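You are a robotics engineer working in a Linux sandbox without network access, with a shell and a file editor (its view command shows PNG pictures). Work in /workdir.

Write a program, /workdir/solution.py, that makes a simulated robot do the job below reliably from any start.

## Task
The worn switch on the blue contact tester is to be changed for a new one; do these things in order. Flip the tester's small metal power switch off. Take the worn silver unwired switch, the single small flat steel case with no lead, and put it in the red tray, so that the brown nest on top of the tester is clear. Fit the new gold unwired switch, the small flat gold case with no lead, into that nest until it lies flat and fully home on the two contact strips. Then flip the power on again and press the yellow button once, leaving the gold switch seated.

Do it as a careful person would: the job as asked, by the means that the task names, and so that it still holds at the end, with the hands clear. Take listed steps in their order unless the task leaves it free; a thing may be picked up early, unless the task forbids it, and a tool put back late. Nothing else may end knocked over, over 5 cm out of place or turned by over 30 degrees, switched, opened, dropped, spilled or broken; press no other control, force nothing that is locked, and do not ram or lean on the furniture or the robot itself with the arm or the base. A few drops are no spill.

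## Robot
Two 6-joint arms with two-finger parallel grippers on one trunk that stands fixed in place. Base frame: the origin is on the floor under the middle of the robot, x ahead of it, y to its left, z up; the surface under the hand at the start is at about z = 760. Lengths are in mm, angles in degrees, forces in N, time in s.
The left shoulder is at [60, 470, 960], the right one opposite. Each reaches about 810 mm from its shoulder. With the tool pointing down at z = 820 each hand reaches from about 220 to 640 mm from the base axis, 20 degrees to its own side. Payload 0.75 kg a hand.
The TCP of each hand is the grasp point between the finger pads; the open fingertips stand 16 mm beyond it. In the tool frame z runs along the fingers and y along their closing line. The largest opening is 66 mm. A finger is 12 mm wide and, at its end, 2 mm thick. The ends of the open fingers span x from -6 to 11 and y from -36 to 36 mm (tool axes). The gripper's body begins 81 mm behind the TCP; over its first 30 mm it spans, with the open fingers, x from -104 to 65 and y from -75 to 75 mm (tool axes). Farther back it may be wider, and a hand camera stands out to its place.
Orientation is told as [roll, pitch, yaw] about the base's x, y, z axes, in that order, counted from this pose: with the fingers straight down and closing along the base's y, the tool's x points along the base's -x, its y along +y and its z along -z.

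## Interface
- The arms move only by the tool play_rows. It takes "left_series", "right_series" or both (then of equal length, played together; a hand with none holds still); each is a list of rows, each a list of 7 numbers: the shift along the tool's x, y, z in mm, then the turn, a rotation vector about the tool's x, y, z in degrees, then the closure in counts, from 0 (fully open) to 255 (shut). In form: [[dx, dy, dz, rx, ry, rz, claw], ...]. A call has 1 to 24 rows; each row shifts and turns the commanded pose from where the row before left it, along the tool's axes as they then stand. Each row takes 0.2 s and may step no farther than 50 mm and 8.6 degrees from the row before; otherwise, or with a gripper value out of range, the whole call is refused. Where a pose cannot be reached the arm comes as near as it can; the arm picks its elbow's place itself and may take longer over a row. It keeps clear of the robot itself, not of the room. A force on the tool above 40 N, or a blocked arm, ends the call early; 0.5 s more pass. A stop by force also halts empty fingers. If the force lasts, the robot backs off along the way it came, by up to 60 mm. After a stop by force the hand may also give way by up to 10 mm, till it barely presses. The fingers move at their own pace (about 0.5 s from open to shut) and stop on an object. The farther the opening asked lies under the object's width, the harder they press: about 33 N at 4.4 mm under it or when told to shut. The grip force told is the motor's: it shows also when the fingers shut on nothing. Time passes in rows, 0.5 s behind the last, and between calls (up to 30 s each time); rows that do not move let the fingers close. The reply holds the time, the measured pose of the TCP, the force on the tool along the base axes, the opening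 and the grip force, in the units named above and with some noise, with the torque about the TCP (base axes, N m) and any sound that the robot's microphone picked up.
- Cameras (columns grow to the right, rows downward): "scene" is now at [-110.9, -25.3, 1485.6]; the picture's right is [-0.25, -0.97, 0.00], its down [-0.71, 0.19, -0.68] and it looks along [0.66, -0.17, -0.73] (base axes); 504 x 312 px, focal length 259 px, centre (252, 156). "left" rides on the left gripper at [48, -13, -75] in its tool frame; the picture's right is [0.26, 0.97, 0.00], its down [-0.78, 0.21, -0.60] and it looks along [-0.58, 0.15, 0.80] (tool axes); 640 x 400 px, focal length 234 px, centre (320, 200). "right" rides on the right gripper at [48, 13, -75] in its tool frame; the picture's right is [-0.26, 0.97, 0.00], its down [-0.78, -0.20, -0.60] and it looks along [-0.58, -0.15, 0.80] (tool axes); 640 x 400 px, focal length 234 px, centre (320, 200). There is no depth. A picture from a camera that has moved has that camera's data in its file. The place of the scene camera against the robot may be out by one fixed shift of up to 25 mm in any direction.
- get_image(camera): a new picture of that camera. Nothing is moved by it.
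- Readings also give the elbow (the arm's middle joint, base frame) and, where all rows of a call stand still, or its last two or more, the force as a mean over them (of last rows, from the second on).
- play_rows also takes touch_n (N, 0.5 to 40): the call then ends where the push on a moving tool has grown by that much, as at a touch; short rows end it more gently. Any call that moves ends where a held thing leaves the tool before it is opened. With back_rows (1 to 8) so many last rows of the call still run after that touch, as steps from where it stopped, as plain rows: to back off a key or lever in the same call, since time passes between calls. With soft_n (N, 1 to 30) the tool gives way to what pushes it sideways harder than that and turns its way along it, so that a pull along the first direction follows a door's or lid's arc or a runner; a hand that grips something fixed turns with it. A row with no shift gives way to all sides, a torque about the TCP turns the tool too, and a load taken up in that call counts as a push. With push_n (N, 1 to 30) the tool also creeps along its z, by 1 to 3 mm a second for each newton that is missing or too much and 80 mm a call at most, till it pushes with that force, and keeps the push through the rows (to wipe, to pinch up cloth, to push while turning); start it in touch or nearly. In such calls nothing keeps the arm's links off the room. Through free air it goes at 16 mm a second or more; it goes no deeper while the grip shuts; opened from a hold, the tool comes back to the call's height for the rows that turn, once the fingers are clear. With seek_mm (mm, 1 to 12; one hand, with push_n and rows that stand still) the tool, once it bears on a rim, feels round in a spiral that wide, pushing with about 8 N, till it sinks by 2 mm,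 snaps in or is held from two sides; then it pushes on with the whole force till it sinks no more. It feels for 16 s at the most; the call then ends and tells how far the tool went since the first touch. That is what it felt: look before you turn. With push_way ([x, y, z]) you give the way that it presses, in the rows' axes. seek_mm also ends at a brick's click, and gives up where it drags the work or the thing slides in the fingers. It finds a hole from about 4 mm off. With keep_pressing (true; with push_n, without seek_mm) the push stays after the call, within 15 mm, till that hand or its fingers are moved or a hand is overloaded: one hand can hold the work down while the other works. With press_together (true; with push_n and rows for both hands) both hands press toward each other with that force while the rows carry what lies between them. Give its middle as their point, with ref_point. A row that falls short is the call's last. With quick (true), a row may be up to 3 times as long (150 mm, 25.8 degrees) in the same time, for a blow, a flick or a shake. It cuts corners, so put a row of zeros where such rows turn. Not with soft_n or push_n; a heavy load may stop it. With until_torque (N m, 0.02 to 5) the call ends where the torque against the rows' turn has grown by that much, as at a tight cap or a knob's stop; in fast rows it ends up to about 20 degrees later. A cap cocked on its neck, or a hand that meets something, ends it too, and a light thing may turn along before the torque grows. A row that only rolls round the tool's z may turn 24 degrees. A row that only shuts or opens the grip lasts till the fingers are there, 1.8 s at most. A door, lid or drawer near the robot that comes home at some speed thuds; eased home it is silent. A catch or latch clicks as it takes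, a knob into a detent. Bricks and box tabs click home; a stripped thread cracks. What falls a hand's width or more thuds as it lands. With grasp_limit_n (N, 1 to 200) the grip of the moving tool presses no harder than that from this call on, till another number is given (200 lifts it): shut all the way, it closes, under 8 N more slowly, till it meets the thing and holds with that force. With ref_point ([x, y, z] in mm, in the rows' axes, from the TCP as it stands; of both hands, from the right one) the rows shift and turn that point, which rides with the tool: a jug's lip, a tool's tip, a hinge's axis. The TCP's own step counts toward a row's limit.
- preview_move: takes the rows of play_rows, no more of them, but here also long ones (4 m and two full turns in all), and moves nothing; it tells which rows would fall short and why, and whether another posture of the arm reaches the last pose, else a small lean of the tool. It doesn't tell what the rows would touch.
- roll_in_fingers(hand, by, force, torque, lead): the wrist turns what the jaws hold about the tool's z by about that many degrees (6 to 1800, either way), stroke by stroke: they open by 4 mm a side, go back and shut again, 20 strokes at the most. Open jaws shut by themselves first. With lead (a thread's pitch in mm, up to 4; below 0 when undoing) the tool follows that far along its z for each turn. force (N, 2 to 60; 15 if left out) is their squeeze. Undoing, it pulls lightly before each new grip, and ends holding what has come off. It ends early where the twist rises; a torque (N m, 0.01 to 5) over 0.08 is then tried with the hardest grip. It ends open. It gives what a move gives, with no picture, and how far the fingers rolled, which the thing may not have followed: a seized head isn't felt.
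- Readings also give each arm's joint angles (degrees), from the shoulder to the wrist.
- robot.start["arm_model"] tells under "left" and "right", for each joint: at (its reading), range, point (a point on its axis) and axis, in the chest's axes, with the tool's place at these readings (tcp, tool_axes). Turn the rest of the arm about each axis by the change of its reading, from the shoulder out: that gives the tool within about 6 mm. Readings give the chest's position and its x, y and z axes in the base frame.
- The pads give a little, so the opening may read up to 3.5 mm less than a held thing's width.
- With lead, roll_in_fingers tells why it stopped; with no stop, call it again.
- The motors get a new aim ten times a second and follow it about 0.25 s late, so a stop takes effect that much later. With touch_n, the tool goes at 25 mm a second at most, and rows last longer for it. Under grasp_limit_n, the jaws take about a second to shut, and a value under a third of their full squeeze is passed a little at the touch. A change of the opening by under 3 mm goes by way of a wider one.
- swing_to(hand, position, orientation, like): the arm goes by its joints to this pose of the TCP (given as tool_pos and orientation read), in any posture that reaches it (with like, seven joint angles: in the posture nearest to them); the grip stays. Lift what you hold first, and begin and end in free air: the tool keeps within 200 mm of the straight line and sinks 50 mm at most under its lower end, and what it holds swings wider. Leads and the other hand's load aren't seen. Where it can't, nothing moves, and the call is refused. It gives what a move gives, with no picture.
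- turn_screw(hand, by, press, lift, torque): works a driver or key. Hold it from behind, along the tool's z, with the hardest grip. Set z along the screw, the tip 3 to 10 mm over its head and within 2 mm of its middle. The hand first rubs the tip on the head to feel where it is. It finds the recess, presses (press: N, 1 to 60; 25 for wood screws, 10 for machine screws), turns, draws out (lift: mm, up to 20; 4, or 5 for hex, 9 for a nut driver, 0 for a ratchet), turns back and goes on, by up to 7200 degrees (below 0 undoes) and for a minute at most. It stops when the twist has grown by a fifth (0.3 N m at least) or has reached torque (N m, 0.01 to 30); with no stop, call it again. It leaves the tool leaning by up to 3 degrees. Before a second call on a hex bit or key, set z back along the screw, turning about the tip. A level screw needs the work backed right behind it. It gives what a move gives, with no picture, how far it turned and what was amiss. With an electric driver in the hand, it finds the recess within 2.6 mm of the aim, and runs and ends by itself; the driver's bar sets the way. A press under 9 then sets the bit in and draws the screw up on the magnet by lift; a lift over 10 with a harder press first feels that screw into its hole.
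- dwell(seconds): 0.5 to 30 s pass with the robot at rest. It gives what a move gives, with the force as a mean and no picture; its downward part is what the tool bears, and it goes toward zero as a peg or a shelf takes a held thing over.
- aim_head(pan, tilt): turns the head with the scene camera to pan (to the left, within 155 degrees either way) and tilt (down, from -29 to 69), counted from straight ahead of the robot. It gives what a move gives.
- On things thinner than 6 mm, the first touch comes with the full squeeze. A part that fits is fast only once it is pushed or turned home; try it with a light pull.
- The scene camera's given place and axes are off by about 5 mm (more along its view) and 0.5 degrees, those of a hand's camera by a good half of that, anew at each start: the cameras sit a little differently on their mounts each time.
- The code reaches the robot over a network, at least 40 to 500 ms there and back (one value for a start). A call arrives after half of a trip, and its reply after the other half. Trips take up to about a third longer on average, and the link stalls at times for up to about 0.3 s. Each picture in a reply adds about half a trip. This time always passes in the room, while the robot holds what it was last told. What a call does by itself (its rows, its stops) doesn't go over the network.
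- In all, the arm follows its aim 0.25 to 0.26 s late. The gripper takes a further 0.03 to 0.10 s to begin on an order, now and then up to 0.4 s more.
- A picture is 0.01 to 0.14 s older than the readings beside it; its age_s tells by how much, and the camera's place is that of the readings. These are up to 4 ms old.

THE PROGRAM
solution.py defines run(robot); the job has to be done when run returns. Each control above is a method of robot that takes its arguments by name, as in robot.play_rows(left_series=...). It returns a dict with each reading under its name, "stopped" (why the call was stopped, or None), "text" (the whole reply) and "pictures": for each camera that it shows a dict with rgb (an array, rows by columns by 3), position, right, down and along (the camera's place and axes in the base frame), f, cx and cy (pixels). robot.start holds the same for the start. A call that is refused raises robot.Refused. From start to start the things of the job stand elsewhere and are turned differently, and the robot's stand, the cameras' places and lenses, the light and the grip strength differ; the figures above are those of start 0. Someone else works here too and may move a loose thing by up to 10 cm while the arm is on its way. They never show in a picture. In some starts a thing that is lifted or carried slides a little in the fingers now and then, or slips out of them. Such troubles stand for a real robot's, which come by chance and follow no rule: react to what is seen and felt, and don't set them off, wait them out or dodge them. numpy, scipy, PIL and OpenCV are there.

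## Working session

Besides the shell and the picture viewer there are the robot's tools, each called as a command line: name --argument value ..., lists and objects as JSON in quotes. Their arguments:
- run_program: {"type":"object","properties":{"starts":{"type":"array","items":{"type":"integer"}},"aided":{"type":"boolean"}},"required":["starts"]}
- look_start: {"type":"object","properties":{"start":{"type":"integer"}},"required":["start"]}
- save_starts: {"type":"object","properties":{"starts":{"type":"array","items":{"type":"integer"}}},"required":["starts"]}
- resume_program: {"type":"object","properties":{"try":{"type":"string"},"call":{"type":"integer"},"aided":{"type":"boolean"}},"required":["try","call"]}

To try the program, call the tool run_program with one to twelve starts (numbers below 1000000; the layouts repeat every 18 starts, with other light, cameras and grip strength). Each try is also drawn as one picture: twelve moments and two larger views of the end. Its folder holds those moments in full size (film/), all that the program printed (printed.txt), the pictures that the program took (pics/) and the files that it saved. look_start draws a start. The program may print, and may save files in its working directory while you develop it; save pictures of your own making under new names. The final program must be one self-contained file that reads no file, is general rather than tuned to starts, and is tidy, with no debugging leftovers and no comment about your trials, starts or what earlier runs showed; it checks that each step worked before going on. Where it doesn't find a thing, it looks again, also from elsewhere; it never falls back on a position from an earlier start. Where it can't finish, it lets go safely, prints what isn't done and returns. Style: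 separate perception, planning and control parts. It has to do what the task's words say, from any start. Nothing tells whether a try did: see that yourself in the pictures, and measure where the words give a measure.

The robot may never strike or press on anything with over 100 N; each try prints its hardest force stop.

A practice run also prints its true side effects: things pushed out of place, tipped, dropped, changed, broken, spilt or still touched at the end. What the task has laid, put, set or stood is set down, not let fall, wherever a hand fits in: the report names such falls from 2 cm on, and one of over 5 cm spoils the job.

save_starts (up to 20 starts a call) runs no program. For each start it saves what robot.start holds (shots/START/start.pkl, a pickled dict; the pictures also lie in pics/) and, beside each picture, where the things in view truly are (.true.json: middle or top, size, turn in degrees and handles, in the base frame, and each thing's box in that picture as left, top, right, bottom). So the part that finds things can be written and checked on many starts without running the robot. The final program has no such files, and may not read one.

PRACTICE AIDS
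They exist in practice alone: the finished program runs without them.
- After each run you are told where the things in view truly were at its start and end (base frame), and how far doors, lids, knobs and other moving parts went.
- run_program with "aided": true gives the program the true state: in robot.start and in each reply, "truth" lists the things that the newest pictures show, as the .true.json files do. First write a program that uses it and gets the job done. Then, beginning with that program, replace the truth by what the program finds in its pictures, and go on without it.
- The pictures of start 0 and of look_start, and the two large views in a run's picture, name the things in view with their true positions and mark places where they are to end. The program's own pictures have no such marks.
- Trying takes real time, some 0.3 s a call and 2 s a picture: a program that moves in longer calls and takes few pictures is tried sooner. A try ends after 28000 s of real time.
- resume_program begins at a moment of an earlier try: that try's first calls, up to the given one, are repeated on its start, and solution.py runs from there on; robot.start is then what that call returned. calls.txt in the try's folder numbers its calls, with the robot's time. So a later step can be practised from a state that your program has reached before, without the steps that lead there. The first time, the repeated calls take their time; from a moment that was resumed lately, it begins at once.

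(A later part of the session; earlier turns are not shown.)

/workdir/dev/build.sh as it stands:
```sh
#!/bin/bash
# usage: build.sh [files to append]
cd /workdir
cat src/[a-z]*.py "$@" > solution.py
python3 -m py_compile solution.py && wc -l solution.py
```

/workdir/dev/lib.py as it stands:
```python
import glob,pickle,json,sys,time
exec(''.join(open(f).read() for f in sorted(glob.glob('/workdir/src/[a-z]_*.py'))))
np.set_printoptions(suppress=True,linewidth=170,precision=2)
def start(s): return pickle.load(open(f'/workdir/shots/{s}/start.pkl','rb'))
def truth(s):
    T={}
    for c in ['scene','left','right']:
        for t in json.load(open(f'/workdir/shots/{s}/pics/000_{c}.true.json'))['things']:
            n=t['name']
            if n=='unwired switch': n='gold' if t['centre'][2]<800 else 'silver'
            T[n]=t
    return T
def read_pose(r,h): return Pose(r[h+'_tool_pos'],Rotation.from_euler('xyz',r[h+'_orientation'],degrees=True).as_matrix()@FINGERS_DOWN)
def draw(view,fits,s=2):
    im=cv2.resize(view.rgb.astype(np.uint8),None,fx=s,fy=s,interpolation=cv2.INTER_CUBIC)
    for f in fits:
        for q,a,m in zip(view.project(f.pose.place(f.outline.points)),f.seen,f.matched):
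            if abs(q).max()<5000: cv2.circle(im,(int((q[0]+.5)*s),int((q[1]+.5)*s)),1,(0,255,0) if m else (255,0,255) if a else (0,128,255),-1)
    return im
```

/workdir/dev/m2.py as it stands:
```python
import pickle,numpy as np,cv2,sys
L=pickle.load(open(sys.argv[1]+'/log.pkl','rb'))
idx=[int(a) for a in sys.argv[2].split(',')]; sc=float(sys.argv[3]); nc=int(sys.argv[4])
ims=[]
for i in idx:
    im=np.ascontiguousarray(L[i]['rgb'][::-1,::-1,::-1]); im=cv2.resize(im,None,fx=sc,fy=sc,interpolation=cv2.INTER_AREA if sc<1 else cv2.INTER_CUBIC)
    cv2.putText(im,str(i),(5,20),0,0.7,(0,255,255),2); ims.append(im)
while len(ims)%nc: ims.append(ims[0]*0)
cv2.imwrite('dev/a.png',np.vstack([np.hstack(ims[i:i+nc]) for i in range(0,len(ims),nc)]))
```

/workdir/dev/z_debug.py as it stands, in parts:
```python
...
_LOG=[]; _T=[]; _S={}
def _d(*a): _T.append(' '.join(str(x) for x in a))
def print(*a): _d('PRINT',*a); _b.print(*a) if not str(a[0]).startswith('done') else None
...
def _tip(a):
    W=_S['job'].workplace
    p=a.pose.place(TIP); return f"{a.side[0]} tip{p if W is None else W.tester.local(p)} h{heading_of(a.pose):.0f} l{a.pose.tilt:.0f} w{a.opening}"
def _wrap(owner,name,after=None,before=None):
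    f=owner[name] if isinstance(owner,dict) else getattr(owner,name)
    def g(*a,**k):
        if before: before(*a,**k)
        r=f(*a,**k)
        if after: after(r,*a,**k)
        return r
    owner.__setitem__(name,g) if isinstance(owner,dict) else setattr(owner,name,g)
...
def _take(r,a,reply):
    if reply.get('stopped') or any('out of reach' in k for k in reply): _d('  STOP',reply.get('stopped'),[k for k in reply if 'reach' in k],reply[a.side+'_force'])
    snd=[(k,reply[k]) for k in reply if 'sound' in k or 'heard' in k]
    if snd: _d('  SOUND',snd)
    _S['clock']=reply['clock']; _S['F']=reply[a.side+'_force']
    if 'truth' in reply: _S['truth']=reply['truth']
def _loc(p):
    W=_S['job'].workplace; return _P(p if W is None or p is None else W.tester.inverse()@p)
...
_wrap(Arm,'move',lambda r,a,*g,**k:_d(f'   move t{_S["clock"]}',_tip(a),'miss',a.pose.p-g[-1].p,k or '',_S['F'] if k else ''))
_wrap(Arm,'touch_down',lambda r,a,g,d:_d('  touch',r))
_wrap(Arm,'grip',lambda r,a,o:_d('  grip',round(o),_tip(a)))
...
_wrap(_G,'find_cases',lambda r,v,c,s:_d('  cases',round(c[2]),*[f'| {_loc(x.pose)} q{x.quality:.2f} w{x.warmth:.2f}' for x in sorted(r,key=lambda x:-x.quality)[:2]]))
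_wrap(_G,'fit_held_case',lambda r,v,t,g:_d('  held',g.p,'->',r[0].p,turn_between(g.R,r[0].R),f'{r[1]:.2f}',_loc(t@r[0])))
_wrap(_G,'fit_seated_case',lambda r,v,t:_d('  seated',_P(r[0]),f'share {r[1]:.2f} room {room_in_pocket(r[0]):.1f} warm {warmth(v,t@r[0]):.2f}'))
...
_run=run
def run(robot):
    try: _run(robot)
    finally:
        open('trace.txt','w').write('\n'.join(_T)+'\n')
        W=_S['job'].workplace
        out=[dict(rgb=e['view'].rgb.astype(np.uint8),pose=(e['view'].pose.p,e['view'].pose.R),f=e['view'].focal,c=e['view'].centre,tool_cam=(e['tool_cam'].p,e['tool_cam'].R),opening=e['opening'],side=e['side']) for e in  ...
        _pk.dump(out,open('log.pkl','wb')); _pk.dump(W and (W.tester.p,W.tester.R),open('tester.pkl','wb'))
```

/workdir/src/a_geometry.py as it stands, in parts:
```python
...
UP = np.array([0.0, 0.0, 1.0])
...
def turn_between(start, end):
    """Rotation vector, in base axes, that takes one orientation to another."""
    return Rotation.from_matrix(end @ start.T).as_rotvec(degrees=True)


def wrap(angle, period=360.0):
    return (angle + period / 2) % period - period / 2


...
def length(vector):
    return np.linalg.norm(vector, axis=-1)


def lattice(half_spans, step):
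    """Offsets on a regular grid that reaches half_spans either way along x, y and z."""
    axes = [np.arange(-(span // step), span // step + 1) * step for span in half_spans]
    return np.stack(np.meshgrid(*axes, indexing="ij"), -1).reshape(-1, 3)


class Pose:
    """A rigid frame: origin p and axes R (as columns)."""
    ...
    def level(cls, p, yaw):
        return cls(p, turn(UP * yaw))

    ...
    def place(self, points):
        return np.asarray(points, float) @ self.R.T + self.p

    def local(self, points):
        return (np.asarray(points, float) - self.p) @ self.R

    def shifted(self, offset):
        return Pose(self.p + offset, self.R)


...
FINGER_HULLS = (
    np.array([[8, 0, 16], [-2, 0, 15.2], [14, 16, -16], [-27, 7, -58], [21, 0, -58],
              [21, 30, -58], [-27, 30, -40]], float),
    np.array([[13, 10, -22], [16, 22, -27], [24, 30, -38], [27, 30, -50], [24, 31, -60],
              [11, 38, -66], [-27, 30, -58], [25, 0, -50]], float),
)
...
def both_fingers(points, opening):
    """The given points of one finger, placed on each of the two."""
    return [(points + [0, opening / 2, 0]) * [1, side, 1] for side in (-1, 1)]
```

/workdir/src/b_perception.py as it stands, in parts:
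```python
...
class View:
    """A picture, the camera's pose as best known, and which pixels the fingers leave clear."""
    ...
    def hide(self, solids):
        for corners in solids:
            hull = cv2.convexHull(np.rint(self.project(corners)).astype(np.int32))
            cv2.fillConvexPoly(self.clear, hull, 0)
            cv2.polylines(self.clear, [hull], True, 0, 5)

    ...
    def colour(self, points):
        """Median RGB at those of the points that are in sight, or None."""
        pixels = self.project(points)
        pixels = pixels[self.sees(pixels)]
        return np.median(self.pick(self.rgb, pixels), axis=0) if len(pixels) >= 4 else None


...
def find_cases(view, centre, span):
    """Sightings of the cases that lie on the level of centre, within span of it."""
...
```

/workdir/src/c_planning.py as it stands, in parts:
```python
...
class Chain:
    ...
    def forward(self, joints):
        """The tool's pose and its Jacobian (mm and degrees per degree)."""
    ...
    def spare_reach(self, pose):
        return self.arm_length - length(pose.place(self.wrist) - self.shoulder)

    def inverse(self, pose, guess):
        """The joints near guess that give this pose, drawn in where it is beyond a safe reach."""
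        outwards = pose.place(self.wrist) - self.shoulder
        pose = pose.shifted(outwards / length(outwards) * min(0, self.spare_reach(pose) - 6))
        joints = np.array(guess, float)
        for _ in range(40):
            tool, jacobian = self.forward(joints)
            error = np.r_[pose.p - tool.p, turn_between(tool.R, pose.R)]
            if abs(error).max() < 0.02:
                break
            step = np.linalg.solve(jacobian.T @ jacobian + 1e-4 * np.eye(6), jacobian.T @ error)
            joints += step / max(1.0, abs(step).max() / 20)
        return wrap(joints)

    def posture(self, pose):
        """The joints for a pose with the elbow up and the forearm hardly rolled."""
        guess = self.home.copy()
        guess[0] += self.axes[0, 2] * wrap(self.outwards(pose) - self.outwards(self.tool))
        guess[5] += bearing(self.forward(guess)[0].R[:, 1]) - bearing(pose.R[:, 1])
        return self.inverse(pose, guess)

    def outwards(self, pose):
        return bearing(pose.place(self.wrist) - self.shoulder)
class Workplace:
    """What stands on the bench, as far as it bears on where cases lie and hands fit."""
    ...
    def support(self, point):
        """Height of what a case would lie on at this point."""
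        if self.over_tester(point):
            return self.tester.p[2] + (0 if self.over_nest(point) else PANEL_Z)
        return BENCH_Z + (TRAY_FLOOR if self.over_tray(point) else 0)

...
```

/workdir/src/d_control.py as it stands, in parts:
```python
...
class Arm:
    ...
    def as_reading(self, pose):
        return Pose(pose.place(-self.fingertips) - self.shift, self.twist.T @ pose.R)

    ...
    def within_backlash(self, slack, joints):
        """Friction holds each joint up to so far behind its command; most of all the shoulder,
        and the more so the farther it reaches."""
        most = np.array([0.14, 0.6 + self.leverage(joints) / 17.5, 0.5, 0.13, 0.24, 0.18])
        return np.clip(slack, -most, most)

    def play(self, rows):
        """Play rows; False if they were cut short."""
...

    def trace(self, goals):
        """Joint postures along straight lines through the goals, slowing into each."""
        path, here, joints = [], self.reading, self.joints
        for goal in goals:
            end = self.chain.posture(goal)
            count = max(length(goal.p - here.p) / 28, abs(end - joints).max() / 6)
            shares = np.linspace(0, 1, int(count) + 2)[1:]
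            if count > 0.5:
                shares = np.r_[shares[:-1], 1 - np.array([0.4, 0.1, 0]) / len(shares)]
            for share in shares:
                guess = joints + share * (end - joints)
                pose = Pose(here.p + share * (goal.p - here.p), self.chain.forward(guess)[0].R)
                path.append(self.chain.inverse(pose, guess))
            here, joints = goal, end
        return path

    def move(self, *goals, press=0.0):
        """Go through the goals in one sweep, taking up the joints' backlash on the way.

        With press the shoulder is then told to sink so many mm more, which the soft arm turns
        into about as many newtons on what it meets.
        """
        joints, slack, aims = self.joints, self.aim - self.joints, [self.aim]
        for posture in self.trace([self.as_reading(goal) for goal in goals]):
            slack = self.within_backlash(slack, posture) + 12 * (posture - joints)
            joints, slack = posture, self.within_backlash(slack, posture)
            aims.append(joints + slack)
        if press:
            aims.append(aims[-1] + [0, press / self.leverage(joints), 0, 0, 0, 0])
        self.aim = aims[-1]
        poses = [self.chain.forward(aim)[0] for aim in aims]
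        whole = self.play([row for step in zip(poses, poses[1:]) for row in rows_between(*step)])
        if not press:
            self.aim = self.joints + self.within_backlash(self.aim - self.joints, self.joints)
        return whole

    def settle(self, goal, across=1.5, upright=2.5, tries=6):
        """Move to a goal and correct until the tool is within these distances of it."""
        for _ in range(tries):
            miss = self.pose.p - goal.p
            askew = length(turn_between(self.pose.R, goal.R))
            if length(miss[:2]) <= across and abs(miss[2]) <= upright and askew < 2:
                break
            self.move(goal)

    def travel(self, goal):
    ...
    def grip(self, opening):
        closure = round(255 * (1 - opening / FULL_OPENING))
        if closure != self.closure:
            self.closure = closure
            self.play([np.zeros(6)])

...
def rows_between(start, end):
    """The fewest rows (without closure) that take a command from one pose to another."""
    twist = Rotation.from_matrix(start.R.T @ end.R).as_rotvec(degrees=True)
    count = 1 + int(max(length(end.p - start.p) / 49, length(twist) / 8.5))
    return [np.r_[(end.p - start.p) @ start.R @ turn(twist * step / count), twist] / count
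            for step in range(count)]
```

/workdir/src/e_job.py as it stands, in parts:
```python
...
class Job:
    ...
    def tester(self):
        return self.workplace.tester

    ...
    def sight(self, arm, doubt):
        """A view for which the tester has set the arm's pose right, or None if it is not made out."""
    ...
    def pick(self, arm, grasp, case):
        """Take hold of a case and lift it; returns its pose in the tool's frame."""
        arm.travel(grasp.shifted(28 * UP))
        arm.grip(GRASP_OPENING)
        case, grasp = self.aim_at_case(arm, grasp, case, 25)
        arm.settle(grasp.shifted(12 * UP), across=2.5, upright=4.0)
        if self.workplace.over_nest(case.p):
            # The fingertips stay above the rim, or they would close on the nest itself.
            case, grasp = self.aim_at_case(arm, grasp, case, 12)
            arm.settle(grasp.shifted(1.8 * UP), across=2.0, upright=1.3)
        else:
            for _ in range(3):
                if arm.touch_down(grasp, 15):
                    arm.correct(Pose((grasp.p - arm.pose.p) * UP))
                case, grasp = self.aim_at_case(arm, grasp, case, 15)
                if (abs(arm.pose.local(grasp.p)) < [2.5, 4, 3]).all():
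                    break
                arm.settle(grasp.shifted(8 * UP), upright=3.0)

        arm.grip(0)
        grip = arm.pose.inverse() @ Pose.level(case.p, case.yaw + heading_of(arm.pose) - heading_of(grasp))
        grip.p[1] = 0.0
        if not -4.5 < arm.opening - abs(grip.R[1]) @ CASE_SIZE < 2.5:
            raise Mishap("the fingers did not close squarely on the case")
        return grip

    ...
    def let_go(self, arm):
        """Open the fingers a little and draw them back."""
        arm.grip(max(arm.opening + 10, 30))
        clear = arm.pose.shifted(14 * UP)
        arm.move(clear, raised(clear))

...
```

```bash
cd /workdir; python3 - <<'E'
import re
def sub(path, old, new):
    s=open(path).read(); assert s.count(old)==1,(path,old,s.count(old)); open(path,'w').write(s.replace(old,new))
P='src/c_planning.py'; C='src/d_control.py'; J='src/e_job.py'
sub(P,'''    def inverse(self, pose, guess):
        """The joints near guess that give this pose, drawn in where it is beyond a safe reach."""
        outwards = pose.place(self.wrist) - self.shoulder
        pose = pose.shifted(outwards / length(outwards) * min(0, self.spare_reach(pose) - 6))
        joints''','''    def within_reach(self, pose):
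        """The pose, drawn in towards the shoulder if it would stretch the arm too far."""
        outwards = pose.place(self.wrist) - self.shoulder
        return pose.shifted(outwards / length(outwards) * min(0, self.spare_reach(pose) - 6))

    def inverse(self, pose, guess):
        """The joints near guess that give this pose."""
        joints''')
sub(P,'''        return self.inverse(pose, guess)

    def outwards''','''        return self.inverse(self.within_reach(pose), guess)

    def outwards''')
sub(C,"path.append(self.chain.inverse(pose, guess))","path.append(self.chain.inverse(self.chain.within_reach(pose), guess))")
sub(C,'''        self.aim = aims[-1]
        poses = [self.chain.forward(aim)[0] for aim in aims]
        whole = self.play([row for step in zip(poses, poses[1:]) for row in rows_between(*step)])
        if not press:
            self.aim = self.joints + self.within_backlash(self.aim - self.joints, self.joints)
        return whole

    def settle(self, goal, across=1.5, upright=2.5, tries=6):
        """Move to a goal and correct until the tool is within these distances of it."""
        for _ in range(tries):
            miss = self.pose.p - goal.p
            askew = length(turn_between(self.pose.R, goal.R))
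            if length(miss[:2]) <= across and abs(miss[2]) <= upright and askew < 2:
                break
            self.move(goal)
''','''        return self.command(aims, pressing=press > 0)

    def nudge(self, goal):
        """Make a small correction without the shoulder, whose friction lets it move only in
        jumps of several mm; the tool's lean gives a little instead."""
        target, weights = self.as_reading(goal), np.array([1, 1, 1, 0.4, 0.4, 0.4])
        error = np.r_[target.p - self.reading.p, turn_between(self.reading.R, target.R)]
        jacobian = self.chain.forward(self.joints)[1] * [1, 0, 1, 1, 1, 1]
        step = np.linalg.lstsq(weights[:, None] * jacobian, weights * error, rcond=None)[0]
        self.command([self.joints + step + self.within_backlash(12 * step, self.joints)])

    def settle(self, goal, across=1.5, upright=2.5):
        """Move to a goal and correct until the tool is within these distances of it."""
        for _ in range(6):
            miss = self.pose.p - goal.p
            askew = length(turn_between(self.pose.R, goal.R))
            if length(miss) > 8 or askew > 3:
                self.move(goal)
            elif length(miss[:2]) > across or abs(miss[2]) > upright:
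                self.nudge(goal)
            else:
                break
''')
sub(C,"self.aim - self.joints, [self.aim]","self.aim - self.joints, []")
sub(C,'''    def trace(self, goals):''','''    def command(self, aims, pressing=False):
        """Lead the motors' aim through these joint postures; False if it was cut short."""
        poses = [self.chain.forward(aim)[0] for aim in (self.aim, *aims)]
        self.aim = aims[-1]
        whole = self.play([row for step in zip(poses, poses[1:]) for row in rows_between(*step)])
        if not pressing:
            self.aim = self.joints + self.within_backlash(self.aim - self.joints, self.joints)
        return whole

    def trace(self, goals):''')
sub(J,'''                arm.settle(grasp.shifted(8 * UP), upright=3.0)

''','''                arm.settle(grasp.shifted(8 * UP), upright=3.0)
            arm.settle(grasp.shifted(3.2 * UP), across=3.0, upright=1.0)

''')
sub(J,'''        arm.grip(max(arm.opening + 10, 30))
''','''        wanted = max(arm.opening + 10, 30)
        arm.grip(wanted)
        if arm.opening < wanted - 2:
            arm.grip(arm.opening - 0.3)
''')
D='dev/z_debug.py'
sub(D,"_wrap(Arm,'touch_down'","_wrap(Arm,'nudge',lambda r,a,g:_d(f'   move nudge t{_S[\"clock\"]}',_tip(a),'miss',a.pose.p-g.p))\n_wrap(Arm,'touch_down'")
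sub(D,'''def run(robot):
    try: _run(robot)''','''class _Rob:
    def __init__(s,r): s._r=r
    def __getattr__(s,n): return getattr(s._r,n)
    def get_image(s,**k):
        r=s._r.get_image(**k); _S['truth']=[t for t in r.get('truth',[]) if t['name'] in('unwired switch','tester nest','parts tray')]; return r
def run(robot):
    _S['truth0']=robot.start.get('truth')
    try: _run(_Rob(robot))''')
sub(D,"    if 'truth' in reply: _S['truth']=reply['truth']\n","")
sub(D,"opening=e['opening'],side=e['side'])","opening=e['opening'],side=e['side'],truth=e['truth'],calls=e.get('calls',[]))")
sub(D,"_wrap(_G,'fit_held_case'","_wrap(_G,'find_cases',None,lambda v,c,s:_LOG[-1].setdefault('calls',[]).append((c,s)))\n_wrap(_G,'fit_held_case'")
E
dev/build.sh dev/z_debug.py && python3 dev/mock.py 2 2>&1 | tail -5
```

```text
1449 solution.py
stopped because the tester and the red tray were not both found; not done: find the tester, switch the power off, put the silver switch in the red tray, seat the gold switch in the nest, switch the power on, press the yellow button
```

run_program --starts '[0,1,4,5,6,8]' --aided true

```text
start 0: the program ran to its end; ended at 274 s after 159 calls; force stops 0; side effects: none; picture: runs/015_start0/film.png
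truly, at the start (base frame, mm): tester power switch middle [501.0, -43.0, 839.0], turned to 18.0 degrees (shut -18.0, open 18.0); unwired switch middle [500.0, 65.0, 836.0], turned -90.0 degrees; red parts tray top [320.0, -170.0, 763.0], turned -90.0 degrees; unwired switch middle [340.0, 50.0, 764.0], turned -90.0 degrees; tester nest top [500.0, 82.0, 830.0], turned -90.0 degrees; test button middle [497.0, 10.0, 827.0], slid to -0.0 (shut 0.0, open 4.0); parts tray middle [320.0, -170.0, 780.0], turned -90.0 degrees; wired switch middle [314.0, 399.0, 843.0], turned -47.0 degrees; heat dial middle [514.0, -281.0, 845.0], turned to 0.0 degrees (shut 0.0, open 180.0); switch bunch middle [473.0, 380.0, 789.0], turned -90.0 degrees; switch bunch middle [536.0, 332.0, 805.0], turned -90.0 degrees; white sleeve bunch middle [475.0, 408.0, 822.0], turned -87.0 degrees; wired switch middle [327.0, 450.0, 805.0], turned -159.0 degrees; steel case middle [267.0, 431.0, 764.0], turned -110.0 degrees; wired switch middle [346.0, 494.0, 858.0], turned -72.0 degrees; switch bunch middle [463.0, 459.0, 821.0], turned -90.0 degrees
truly, at the end (base frame, mm): tester power switch middle [501.0, -43.0, 839.0], turned to 18.0 degrees (shut -18.0, open 18.0); unwired switch middle [328.0, -172.0, 768.0], turned -152.0 degrees; red parts tray top [321.0, -170.0, 763.0], turned -90.0 degrees; unwired switch middle [500.0, 81.0, 834.0], turned -90.0 degrees; tester nest top [500.0, 82.0, 830.0], turned -90.0 degrees; test button middle [497.0, 10.0, 827.0], slid to -0.0 (shut 0.0, open 4.0); wired switch middle [314.0, 399.0, 843.0], turned -47.0 degrees; wired switch middle [346.0, 494.0, 858.0], turned -72.0 degrees; wired switch middle [328.0, 546.0, 870.0], turned -100.0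 degrees; wired switch middle [331.0, 538.0, 862.0], turned -76.0 degrees; wired switch middle [327.0, 450.0, 805.0], turned -159.0 degrees; wired switch middle [401.0, 516.0, 858.0], turned -91.0 degrees; wired switch middle [386.0, 548.0, 857.0], turned -75.0 degrees; white sleeve bunch middle [475.0, 408.0, 822.0], turned -87.0 degrees; switch bunch middle [463.0, 459.0, 821.0], turned -90.0 degrees; steel case middle [267.0, 431.0, 764.0], turned -110.0 degrees
truly, parts that move: tester power switch turns from -18 (shut) to 18 (open) degrees: 18 at the start, -18 to 18 on the way, 18 at the end; test button slides from 0 (shut) to 4 (open) mm: -0 at the start, -0 to 4 on the way, -0 at the end; heat dial turns from 0 (shut) to 180 (open) degrees: 0 at the start, 0 to 0 on the way, 0 at the end; cooling fan switch turns from -18 (shut) to 18 (open) degrees: -18 at the start, -18 to -18 on the way, -18 at the end
silver switch: the case has been turned; looking again

start 1: the program ran to its end; ended at 362 s after 267 calls; force stops 0; side effects: none; picture: runs/015_start1/film.png
truly, at the start (base frame, mm): unwired switch middle [500.0, 15.0, 836.0], turned -90.0 degrees; red parts tray top [320.0, -220.0, 763.0], turned -90.0 degrees; unwired switch middle [340.0, 0.0, 764.0], turned -90.0 degrees; tester nest top [500.0, 32.0, 830.0], turned -90.0 degrees; test button middle [497.0, -40.0, 827.0], slid to -0.0 (shut 0.0, open 4.0); parts tray middle [320.0, -220.0, 780.0], turned -90.0 degrees; wired switch middle [314.0, 349.0, 843.0], turned -47.0 degrees; heat dial middle [514.0, -331.0, 845.0], turned to 0.0 degrees (shut 0.0, open 180.0); switch bunch middle [473.0, 330.0, 789.0], turned -90.0 degrees; switch bunch middle [536.0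, 282.0, 805.0], turned -90.0 degrees; white sleeve bunch middle [475.0, 358.0, 822.0], turned -87.0 degrees; wired switch middle [327.0, 400.0, 805.0], turned -159.0 degrees; wired switch middle [346.0, 444.0, 858.0], turned -72.0 degrees; switch bunch middle [463.0, 409.0, 821.0], turned -90.0 degrees; white sleeve bunch middle [540.0, 329.0, 828.0], turned -91.0 degrees
truly, at the end (base frame, mm): tester power switch middle [493.0, -93.0, 839.0], turned to -18.0 degrees (shut -18.0, open 18.0); unwired switch middle [318.0, -214.0, 768.0], turned 157.0 degrees; red parts tray top [320.0, -220.0, 763.0], turned -90.0 degrees; unwired switch middle [501.0, 29.0, 834.0], turned -90.0 degrees; tester nest top [500.0, 32.0, 830.0], turned -90.0 degrees; test button middle [497.0, -40.0, 827.0], slid to -0.0 (shut 0.0, open 4.0); wired switch middle [314.0, 349.0, 843.0], turned -47.0 degrees; wired switch middle [346.0, 444.0, 858.0], turned -72.0 degrees; wired switch middle [328.0, 496.0, 870.0], turned -100.0 degrees; wired switch middle [331.0, 488.0, 862.0], turned -76.0 degrees; wired switch middle [401.0, 466.0, 858.0], turned -91.0 degrees; wired switch middle [386.0, 498.0, 857.0], turned -75.0 degrees; wired switch middle [310.0, 463.0, 789.0], turned -81.0 degrees; steel case middle [267.0, 381.0, 764.0], turned -110.0 degrees; switch bunch middle [463.0, 409.0, 821.0], turned -90.0 degrees; white sleeve bunch middle [475.0, 358.0, 822.0], turned -87.0 degrees
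truly, parts that move: test button slides from 0 (shut) to 4 (open) mm: -0 at the start, -0 to -0 on the way, -0 at the end; heat dial turns from 0 (shut) to 180 (open) degrees: 0 at the start, 0 to 0 on the way, 0 at the end; tester power switch turns from -18 (shut) to 18 (open) degrees: 18 at the start, -18 to 18 on the way, -18 at the end
gold switch: the case has been turned; looking again
gold switch: the fingers did not close squarely on the case; looking again
stopped because the gold switch could not be put in its place; not done: seat the gold switch in the nest, switch the power on, press the yellow button

start 4: the program ran to its end; ended at 223 s after 189 calls; force stops 0; side effects: none; picture: runs/015_start4/film.png
truly, at the start (base frame, mm): unwired switch middle [562.0, 239.0, 836.0], turned -125.0 degrees; red parts tray top [418.0, 73.0, 763.0], turned 126.0 degrees; unwired switch middle [322.0, 285.0, 764.0], turned 101.0 degrees; tester nest top [550.0, 232.0, 830.0], turned -90.0 degrees; test button middle [547.0, 160.0, 827.0], slid to -0.0 (shut 0.0, open 4.0); parts tray middle [418.0, 73.0, 780.0], turned 126.0 degrees; heat dial middle [564.0, -131.0, 845.0], turned to 0.0 degrees (shut 0.0, open 180.0); cooling fan switch middle [560.0, -186.0, 852.0], turned to -18.0 degrees (shut -18.0, open 18.0); wired switch middle [364.0, 549.0, 843.0], turned -47.0 degrees
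truly, at the end (base frame, mm): tester power switch middle [551.0, 107.0, 839.0], turned to 18.0 degrees (shut -18.0, open 18.0); unwired switch middle [410.0, 89.0, 768.0], turned 173.0 degrees; red parts tray top [419.0, 78.0, 763.0], turned 126.0 degrees; unwired switch middle [549.0, 234.0, 834.0], turned -90.0 degrees; tester nest top [550.0, 232.0, 830.0], turned -90.0 degrees; test button middle [547.0, 160.0, 827.0], slid to -0.0 (shut 0.0, open 4.0); wired switch middle [364.0, 549.0, 843.0], turned -47.0 degrees; wired switch middle [396.0, 644.0, 858.0], turned -72.0 degrees; steel case middle [317.0, 581.0, 764.0], turned -110.0 degrees; white sleeve bunch middle [525.0, 558.0, 822.0], turned -87.0 degrees; switch bunch middle [523.0, 530.0, 789.0], turned -90.0 degrees; switch bunch middle [513.0, 609.0, 821.0], turned -90.0 degrees; wired switch middle [378.0, 696.0, 870.0], turned -100.0 degrees; wired switch middle [451.0, 666.0, 858.0], turned -91.0 degrees; switch bunch middle [586.0, 482.0, 805.0], turned -90.0 degrees; white sleeve bunch middle [590.0, 529.0, 828.0], turned -91.0 degrees
truly, parts that move: test button slides from 0 (shut) to 4 (open) mm: -0 at the start, -0 to 4 on the way, -0 at the end; heat dial turns from 0 (shut) to 180 (open) degrees: 0 at the start, 0 to 0 on the way, 0 at the end; cooling fan switch turns from -18 (shut) to 18 (open) degrees: -18 at the start, -18 to -18 on the way, -18 at the end; tester power switch turns from -18 (shut) to 18 (open) degrees: 18 at the start, -18 to 18 on the way, 18 at the end
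silver switch: the case has been turned; looking again

start 5: the program ran to its end; ended at 199 s after 145 calls; force stops 1, the hardest at 45 N; side effects: none; picture: runs/015_start5/film.png
truly, at the start (base frame, mm): tester power switch middle [501.0, 57.0, 839.0], turned to 18.0 degrees (shut -18.0, open 18.0); unwired switch middle [500.0, 165.0, 836.0], turned -90.0 degrees; red parts tray top [320.0, -70.0, 763.0], turned -90.0 degrees; unwired switch middle [340.0, 150.0, 764.0], turned -90.0 degrees; tester nest top [500.0, 182.0, 830.0], turned -90.0 degrees; test button middle [497.0, 110.0, 827.0], slid to -0.0 (shut 0.0, open 4.0); parts tray middle [320.0, -70.0, 780.0], turned -90.0 degrees; heat dial middle [514.0, -181.0, 845.0], turned to 0.0 degrees (shut 0.0, open 180.0); cooling fan switch middle [510.0, -236.0, 852.0], turned to -18.0 degrees (shut -18.0, open 18.0); wired switch middle [314.0, 499.0, 843.0], turned -47.0 degrees; switch bunch middle [536.0, 432.0, 805.0], turned -90.0 degrees; switch bunch middle [473.0, 480.0, 789.0], turned -90.0 degrees; white sleeve bunch middle [475.0, 508.0, 822.0], turned -87.0 degrees; white sleeve bunch middle [540.0, 479.0, 828.0], turned -91.0 degrees; switch bunch middle [464.0, 559.0, 821.0], turned -90.0 degrees; wired switch middle [327.0, 550.0, 805.0], turned -159.0 degrees
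truly, at the end (base frame, mm): tester power switch middle [501.0, 57.0, 839.0], turned to 18.0 degrees (shut -18.0, open 18.0); unwired switch middle [325.0, -63.0, 768.0], turned -123.0 degrees; red parts tray top [320.0, -69.0, 763.0], turned -90.0 degrees; unwired switch middle [500.0, 181.0, 834.0], turned 90.0 degrees; tester nest top [500.0, 182.0, 830.0], turned -90.0 degrees; test button middle [497.0, 110.0, 827.0], slid to -0.0 (shut 0.0, open 4.0); wired switch middle [346.0, 593.0, 858.0], turned -73.0 degrees; white sleeve bunch middle [474.0, 508.0, 822.0], turned -88.0 degrees; cooling fan switch middle [510.0, -236.0, 852.0], turned to -18.0 degrees (shut -18.0, open 18.0); switch bunch middle [473.0, 480.0, 789.0], turned -90.0 degrees; switch bunch middle [464.0, 559.0, 820.0], turned -90.0 degrees; wired switch middle [328.0, 646.0, 870.0], turned -101.0 degrees; wired switch middle [401.0, 615.0, 858.0], turned -90.0 degrees; heat dial middle [514.0, -181.0, 845.0], turned to 0.0 degrees (shut 0.0, open 180.0); switch bunch middle [544.0, 427.0, 804.0], turned -93.0 degrees; white sleeve bunch middle [545.0, 475.0, 827.0], turned -88.0 degrees
truly, parts that move: tester power switch turns from -18 (shut) to 18 (open) degrees: 18 at the start, -18 to 18 on the way, 18 at the end; test button slides from 0 (shut) to 4 (open) mm: -0 at the start, -0 to 4 on the way, -0 at the end; heat dial turns from 0 (shut) to 180 (open) degrees: 0 at the start, 0 to 0 on the way, 0 at the end; cooling fan switch turns from -18 (shut) to 18 (open) degrees: -18 at the start, -18 to -18 on the way, -18 at the end
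gold switch: the case is no longer there; looking again
gold switch: the case has been turned; looking again
gold switch: the case slipped from the fingers; looking again

start 6: the program ran to its end; ended at 319 s after 195 calls; force stops 0; side effects: none; picture: runs/015_start6/film.png
truly, at the start (base frame, mm): tester power switch middle [501.0, -93.0, 839.0], turned to 18.0 degrees (shut -18.0, open 18.0); unwired switch middle [511.0, 37.0, 836.0], turned -70.0 degrees; red parts tray top [361.0, -174.0, 763.0], turned -114.0 degrees; unwired switch middle [263.0, -16.0, 764.0], turned 167.0 degrees; tester nest top [500.0, 32.0, 830.0], turned -90.0 degrees; test button middle [497.0, -40.0, 827.0], slid to -0.0 (shut 0.0, open 4.0); parts tray middle [361.0, -174.0, 780.0], turned -114.0 degrees; heat dial middle [514.0, -331.0, 845.0], turned to 0.0 degrees (shut 0.0, open 180.0); wired switch middle [314.0, 349.0, 843.0], turned -47.0 degrees; white sleeve bunch middle [475.0, 358.0, 822.0], turned -87.0 degrees; switch bunch middle [473.0, 330.0, 789.0], turned -90.0 degrees; switch bunch middle [536.0, 282.0, 805.0], turned -90.0 degrees; wired switch middle [327.0, 400.0, 805.0], turned -159.0 degrees; wired switch middle [346.0, 444.0, 858.0], turned -72.0 degrees; switch bunch middle [463.0, 409.0, 821.0], turned -90.0 degrees; white sleeve bunch middle [540.0, 329.0, 828.0], turned -91.0 degrees
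truly, at the end (base frame, mm): tester power switch middle [493.0, -93.0, 839.0], turned to -18.0 degrees (shut -18.0, open 18.0); unwired switch middle [363.0, -174.0, 768.0], turned -89.0 degrees; red parts tray top [362.0, -174.0, 763.0], turned -113.0 degrees; unwired switch middle [295.0, 17.0, 764.0], turned 90.0 degrees; tester nest top [500.0, 32.0, 830.0], turned -90.0 degrees; test button middle [497.0, -40.0, 827.0], slid to -0.0 (shut 0.0, open 4.0); wired switch middle [314.0, 349.0, 843.0], turned -47.0 degrees; wired switch middle [346.0, 444.0, 858.0], turned -72.0 degrees; wired switch middle [328.0, 496.0, 870.0], turned -100.0 degrees; wired switch middle [331.0, 488.0, 862.0], turned -76.0 degrees; wired switch middle [401.0, 466.0, 858.0], turned -91.0 degrees; wired switch middle [327.0, 400.0, 805.0], turned -159.0 degrees; wired switch middle [386.0, 498.0, 857.0], turned -75.0 degrees; wired switch middle [310.0, 463.0, 789.0], turned -81.0 degrees; switch bunch middle [463.0, 409.0, 821.0], turned -90.0 degrees; white sleeve bunch middle [475.0, 358.0, 822.0], turned -87.0 degrees
truly, parts that move: tester power switch turns from -18 (shut) to 18 (open) degrees: 18 at the start, -18 to 18 on the way, -18 at the end; test button slides from 0 (shut) to 4 (open) mm: -0 at the start, -0 to -0 on the way, -0 at the end; heat dial turns from 0 (shut) to 180 (open) degrees: 0 at the start, 0 to 0 on the way, 0 at the end; cooling fan switch turns from -18 (shut) to 18 (open) degrees: -18 at the start, -18 to -18 on the way, -18 at the end
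gold switch: the case is no longer there; looking again
gold switch: the case is no longer there; looking again
gold switch: the case has been turned; looking again
gold switch: the case is no longer there; looking again
gold switch: the case has been turned; looking again
gold switch: the case has been turned; looking again
stopped because the gold switch could not be put in its place; not done: seat the gold switch in the nest, switch the power on, press the yellow button

start 8: the program ran to its end; ended at 251 s after 156 calls; force stops 0; side effects: none; picture: runs/015_start8/film.png
truly, at the start (base frame, mm): tester power switch middle [551.0, -43.0, 839.0], turned to 18.0 degrees (shut -18.0, open 18.0); unwired switch middle [554.0, 70.0, 836.0], turned -45.0 degrees; red parts tray top [418.0, -228.0, 763.0], turned 160.0 degrees; unwired switch middle [369.0, -80.0, 764.0], turned 137.0 degrees; tester nest top [550.0, 82.0, 830.0], turned -90.0 degrees; test button middle [547.0, 10.0, 827.0], slid to -0.0 (shut 0.0, open 4.0); parts tray middle [418.0, -228.0, 780.0], turned 160.0 degrees; wired switch middle [364.0, 399.0, 843.0], turned -47.0 degrees; heat dial middle [564.0, -281.0, 845.0], turned to 0.0 degrees (shut 0.0, open 180.0)
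truly, at the end (base frame, mm): tester power switch middle [551.0, -43.0, 839.0], turned to 18.0 degrees (shut -18.0, open 18.0); unwired switch middle [421.0, -227.0, 768.0], turned -62.0 degrees; red parts tray top [418.0, -226.0, 763.0], turned 160.0 degrees; unwired switch middle [553.0, 83.0, 834.0], turned 90.0 degrees; tester nest top [550.0, 82.0, 830.0], turned -90.0 degrees; test button middle [547.0, 10.0, 827.0], slid to -0.0 (shut 0.0, open 4.0); wired switch middle [364.0, 399.0, 843.0], turned -47.0 degrees; wired switch middle [396.0, 494.0, 858.0], turned -72.0 degrees; wired switch middle [378.0, 546.0, 870.0], turned -100.0 degrees; steel case middle [317.0, 431.0, 764.0], turned -110.0 degrees; wired switch middle [451.0, 516.0, 858.0], turned -91.0 degrees; wired switch middle [436.0, 548.0, 857.0], turned -75.0 degrees; wired switch middle [360.0, 513.0, 789.0], turned -81.0 degrees; white sleeve bunch middle [525.0, 408.0, 822.0], turned -87.0 degrees; switch bunch middle [513.0, 459.0, 821.0], turned -90.0 degrees; steel case middle [333.0, 513.0, 764.0], turned -106.0 degrees
truly, parts that move: tester power switch turns from -18 (shut) to 18 (open) degrees: 18 at the start, -18 to 18 on the way, 18 at the end; test button slides from 0 (shut) to 4 (open) mm: -0 at the start, -0 to 4 on the way, -0 at the end; heat dial turns from 0 (shut) to 180 (open) degrees: 0 at the start, 0 to 0 on the way, 0 at the end; cooling fan switch turns from -18 (shut) to 18 (open) degrees: -18 at the start, -18 to -18 on the way, -18 at the end
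```

```bash
cd /workdir; cat > dev/data.py <<'E'
exec(open('/workdir/dev/lib.py').read())
import os
def load(run):
    """yield (index, view, tool pose, entry, true cases in my frame [(Pose, metal)], workplace)"""
    L=pickle.load(open(run+'/log.pkl','rb')); T=Pose(*pickle.load(open(run+'/tester.pkl','rb')))
    nest=next(t for e in L for t in (e['truth'] or []) if t['name']=='tester nest')
    M=T@Pose.level(np.array(nest['top'])+[0,0,2],nest['yaw']+90).inverse()
    tray=None
    for i,e in enumerate(L):
        v=View(dict(rgb=e['rgb'],f=e['f'],cx=e['c'][0]+.5,cy=e['c'][1]+.5),Pose(*e['pose']))
        tool=v.pose@Pose(*e['tool_cam'])
        v.hide([tool.place(f) for h in FINGER_HULLS for f in both_fingers(h,e['opening'])])
        cases=[(M@Pose.level(np.array(t['centre'])-[0,0,4],t['yaw']),t['tilt']) for t in e['truth'] if t['name']=='unwired switch']
        for t in e['truth']:
            if t['name']=='parts tray': tray=M@Pose.level(np.array(t['centre'])-[0,0,20],t['yaw'])
        yield i,v,tool,e,cases,Workplace(T,tray or Pose([0,-900,760]),np.zeros((1,3)))
E
cat > dev/t16.py <<'E'
exec(open('/workdir/dev/data.py').read())
out=[]
for run in sys.argv[1:]:
    for i,v,tool,e,cases,W in load(run):
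        for c,s in e['calls']:
            for x in find_cases(v,c,s):
                if abs(W.support(x.pose.p)-c[2])>4: continue
                d=[(length((x.pose.p-p.p)[:2]),abs(wrap(x.pose.yaw-p.yaw,180)),abs(x.pose.p[2]-p.p[2])) for p,_ in cases]
                d=min(d,default=(999,0,0)); col=v.colour(x.pose.place(lattice((8,6,0),2.0)+8*UP))
                lab='true' if d[0]<16 and d[2]<5 and d[1]<15 else 'yaw' if d[0]<16 and d[2]<5 else 'level' if d[0]<25 else 'false'
                out.append((run,i,lab,x.quality,x.warmth,col,W.tester.local(x.pose.p),s))
pickle.dump(out,open('dev/sight.pkl','wb'))
for lab in('true','yaw','level','false'):
    o=sorted([r for r in out if r[2]==lab],key=lambda r:r[3]*(1 if lab=='true' else -1))
    print(lab,len(o),np.percentile([r[3] for r in o],[0,5,50,95,100]) if o else '')
    for r in o[:7]: print('  ',r[0][5:],r[1],f'q{r[3]:.2f} w{r[4]:.2f}',r[5],np.round(r[6]),r[7])
E
time python3 dev/t16.py runs/015_*
```

```text
true 113 [0.87 1.57 2.03 2.3  2.57]
   015_start8 11 q0.87 w-0.15 [ 92.5 111.  109. ] [-174. -157.  -72.] 130
   015_start8 17 q0.90 w-0.15 [68. 81. 80.] [-176. -168.  -72.] 25
   015_start1 35 q1.21 w0.55 [108.  77.  59.] [ 2. 15.  0.] 25
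   015_start4 30 q1.51 w0.56 [115.  98.  62.] [-0. -3.  0.] 12
   015_start0 17 q1.54 w0.11 [62. 61. 55.] [-220.  -82.  -72.] 15
   015_start0 16 q1.55 w0.10 [73. 71. 65.] [-221.  -82.  -72.] 15
   015_start0 18 q1.58 w0.10 [69. 68. 62.] [-220.  -82.  -72.] 15
yaw 22 [0.8  0.88 1.3  1.94 2.13]
   015_start1 50 q2.13 w0.57 [128. 109.  69.] [ 0.  1. -0.] 12
   015_start0 10 q1.95 w0.07 [71. 71. 66.] [  3. -19.   0.] 12
   015_start6 30 q1.74 w0.48 [103.  92.  61.] [-191.  -10.  -72.] 25
   015_start4 6 q1.64 w0.03 [113. 111. 109.] [14.  7.  0.] 130
   015_start5 18 q1.53 w0.54 [232. 204. 132.] [-160.  -17.  -72.] 15
   015_start1 51 q1.49 w0.65 [116.  80.  57.] [  1. -16.  -0.] 130
   015_start1 49 q1.46 w0.64 [113.  78.  56.] [ -0. -16.   0.] 25
level 52 [0.67 0.84 1.08 2.17 2.48]
   015_start1 10 q2.48 w0.07 [126. 125. 117.] [-177. -269.  -69.] 130
   015_start8 11 q2.23 w0.51 [102.  93.  58.] [-196. -146.  -72.] 130
   015_start5 10 q2.20 w0.09 [76. 72. 69.] [-183. -227.  -69.] 130
   015_start8 11 q2.14 w0.00 [127. 133. 127.] [-242.  -75.  -72.] 130
   015_start6 28 q1.91 w0.49 [90. 79. 52.] [-188.  -11.  -72.] 25
   015_start5 20 q1.74 w0.59 [86. 73. 44.] [-161.  -15.  -72.] 25
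   015_start6 6 q1.71 w-0.03 [81. 84. 84.] [27.  9. -9.] 130
false 526 [0.77 0.96 1.17 1.47 2.45]
   015_start4 12 q2.45 w0.05 [117. 113. 111.] [-163. -118.  -69.] 130
   015_start1 11 q2.35 w0.61 [114.  97.  58.] [-169.  -62.  -72.] 130
   015_start4 13 q2.34 w0.56 [143. 121.  78.] [-232.   85.  -72.] 130
   015_start4 15 q1.96 w0.59 [79. 66. 40.] [-211.   80.  -72.] 15
   015_start5 11 q1.92 w0.14 [31. 30. 26.] [ 43. 154. -72.] 130
   015_start5 11 q1.88 w0.58 [17. 12.  6.] [ 85. 194. -72.] 130
   015_start4 14 q1.88 w0.58 [101.  85.  53.] [-213.   82.  -72.] 25
real	0m52.759s
user	0m52.189s
sys	0m0.728s
```

```bash
cd /workdir; cat > dev/tr.sh <<'E'
#!/bin/bash
# tr.sh RUN from-pattern n [keep moves]
if [ -z "$4" ]; then F='^ move|^USE|^ grip 66|^ fingers'; else F='^USE|^ grip 66|^ fingers'; fi
sed -E 's/ +/ /g; s/\[ /[/g' /workdir/runs/$1/trace.txt | grep -v -E "$F" | sed -n "/$2/,\$p" | head -$3 | cut -c1-${W:-125}
E
chmod +x dev/tr.sh; W=75 dev/tr.sh 015_start6 'LOCATE gold' 75 | grep -v 'cases 8'; python3 dev/m2.py runs/015_start6 19,20,21,22,23,24,28,29,30 0.6 3
```

```text
LOCATE gold
 look#11 r tip[-289.9 -45.9 41.5] h0 l0 w65.8
 cases 760 | [-230.2 -58. -72. ] y167.5 t0.4 q2.24 w0.51 | [-135. -118.1 -7
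PLAN 61 ('left', -104, 32) direct
 look#12 l tip[-91.4 -14.6 110.9] h-30 l19 w66.0
 correct [6.4 -4.2 3.6] [2. 0.1 -2.5]
 look#13 l tip[-82.7 -38.7 64.7] h-15 l29 w66.0
 correct [-1. 0.4 -0.2] [-0.3 -0.5 -0.1]
PICK
 grip 48 l tip[-230.9 -58. -47.9] h-104 l32 w48.0
 look#14 l tip[-231.2 -57.5 -47.5] h-104 l32 w48.0
 cases 760 | [-229.5 -33.7 -72. ] y167.9 t0.4 q1.33 w0.38 | [-253.5 -61.8 -
PRINT gold switch: the case is no longer there; looking again
LET_GO
 grip 58 l tip[-231. -58.1 -47.7] h-104 l32 w58.0
LOCATE gold
 look#15 l tip[-280.9 -72.2 38.7] h-0 l1 w66.0
 cases 760 | [-236.9 -51.2 -72. ] y166.9 t0.4 q2.15 w0.49 | [-157. -134.7 -
PLAN 52 ('left', -14, 24) direct
PICK
 grip 48 l tip[-237.6 -50.9 -44.1] h-14 l24 w48.0
 look#16 l tip[-238.1 -50.7 -44. ] h-14 l24 w48.0
 cases 760 | [-238. -49.5 -72.1] y166.9 t0.6 q2.25 w0.47 | [-226.1 -72.7 -7
 STOP None ['left hand out of reach, approached as far as the arm can'] [-0
 STOP None ['left hand out of reach, approached as far as the arm can'] [0.
 touch True
 correct [0. 0. -13.1] [0. 0. 0.]
 look#17 l tip[-237.5 -47.8 -69.7] h-14 l24 w48.0
 cases 760 | [-251.9 -47.2 -72.4] y166.2 t8.5 q1.64 w0.47 | [-237.7 -62.5 -
 STOP None ['left hand out of reach, approached as far as the arm can'] [-0
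 touch True
 correct [0. 0. -2.2] [0. 0. 0.]
 look#18 l tip[-252. -47.6 -69.9] h-15 l24 w48.0
 cases 760 | [-257.3 -48.1 -72.4] y162.9 t8.6 q1.49 w0.48
 STOP None ['left hand out of reach, approached as far as the arm can'] [0.
 touch True
 correct [0. 0. -3.6] [0. 0. 0.]
 look#19 l tip[-258. -47.3 -69.8] h-18 l24 w48.0
 cases 760 | [-253.4 -63.5 -72. ] y1.2 t0.6 q1.14 w-0.11 | [-259.9 -45.5 -7
PRINT gold switch: the case is no longer there; looking again
LET_GO
 grip 58 l tip[-258. -47.1 -70.4] h-18 l24 w58.0
LOCATE gold
 look#20 l tip[-305.6 -63.7 43.7] h-0 l0 w66.0
 cases 760 | [-248.4 -53.8 -72. ] y167.2 t0.5 q2.01 w0.49 | [-178. -129.2 -
PLAN 86 ('left', -14, 24) direct
PICK
 grip 48 l tip[-247.8 -55.6 -43. ] h-14 l24 w48.0
 look#21 l tip[-248. -55.7 -42.7] h-14 l24 w48.0
 cases 760 | [-253.4 -50.3 -71.9] y-102.7 t2.5 q1.68 w0.47
PRINT gold switch: the case has been turned; looking again
LET_GO
 grip 58 l tip[-247.3 -55.7 -42.8] h-14 l24 w58.0
LOCATE gold
 look#22 l tip[-296.5 -72.6 45. ] h-0 l0 w66.0
 cases 760 | [-247.3 -54.5 -72. ] y168.1 t0.7 q2.01 w0.50 | [-152.7 -143.8 
PLAN 87 ('left', -103, 24) direct
PICK
 grip 48 l tip[-247.5 -56.5 -39.8] h-104 l25 w48.0
 look#23 l tip[-247.7 -56. -39.7] h-104 l25 w48.0
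 cases 760 | [-234.9 -38.6 -72.1] y-101.2 t1.1 q1.42 w-0.03 | [-257.2 -34. 
PRINT gold switch: the case is no longer there; looking again
LET_GO
 grip 58 l tip[-247.8 -56.9 -39.5] h-104 l25 w58.0
LOCATE gold
 look#24 l tip[-295.4 -72.6 44.1] h-0 l1 w66.0
 cases 760 | [-247.4 -54.6 -72. ] y166.3 t0.6 q1.93 w0.49 | [-152.4 -144. -
PLAN 10 ('right', 75, 0) handover
PICK
 grip 48 r tip[-245.5 -59.8 -50.5] h75 l1 w47.8
 look#25 r tip[-247.7 -58.7 -50.8] h75 l1 w47.8
 cases 760 | [-235. -55.7 -72. ] y167.8 t1.2 q1.84 w0.51 | [-261.2 -41. -72
 touch True
 correct [0. 0. -0.2] [0. 0. 0.]
 look#26 r tip[-236.3 -55.9 -71.9] h77 l0 w47.8
```

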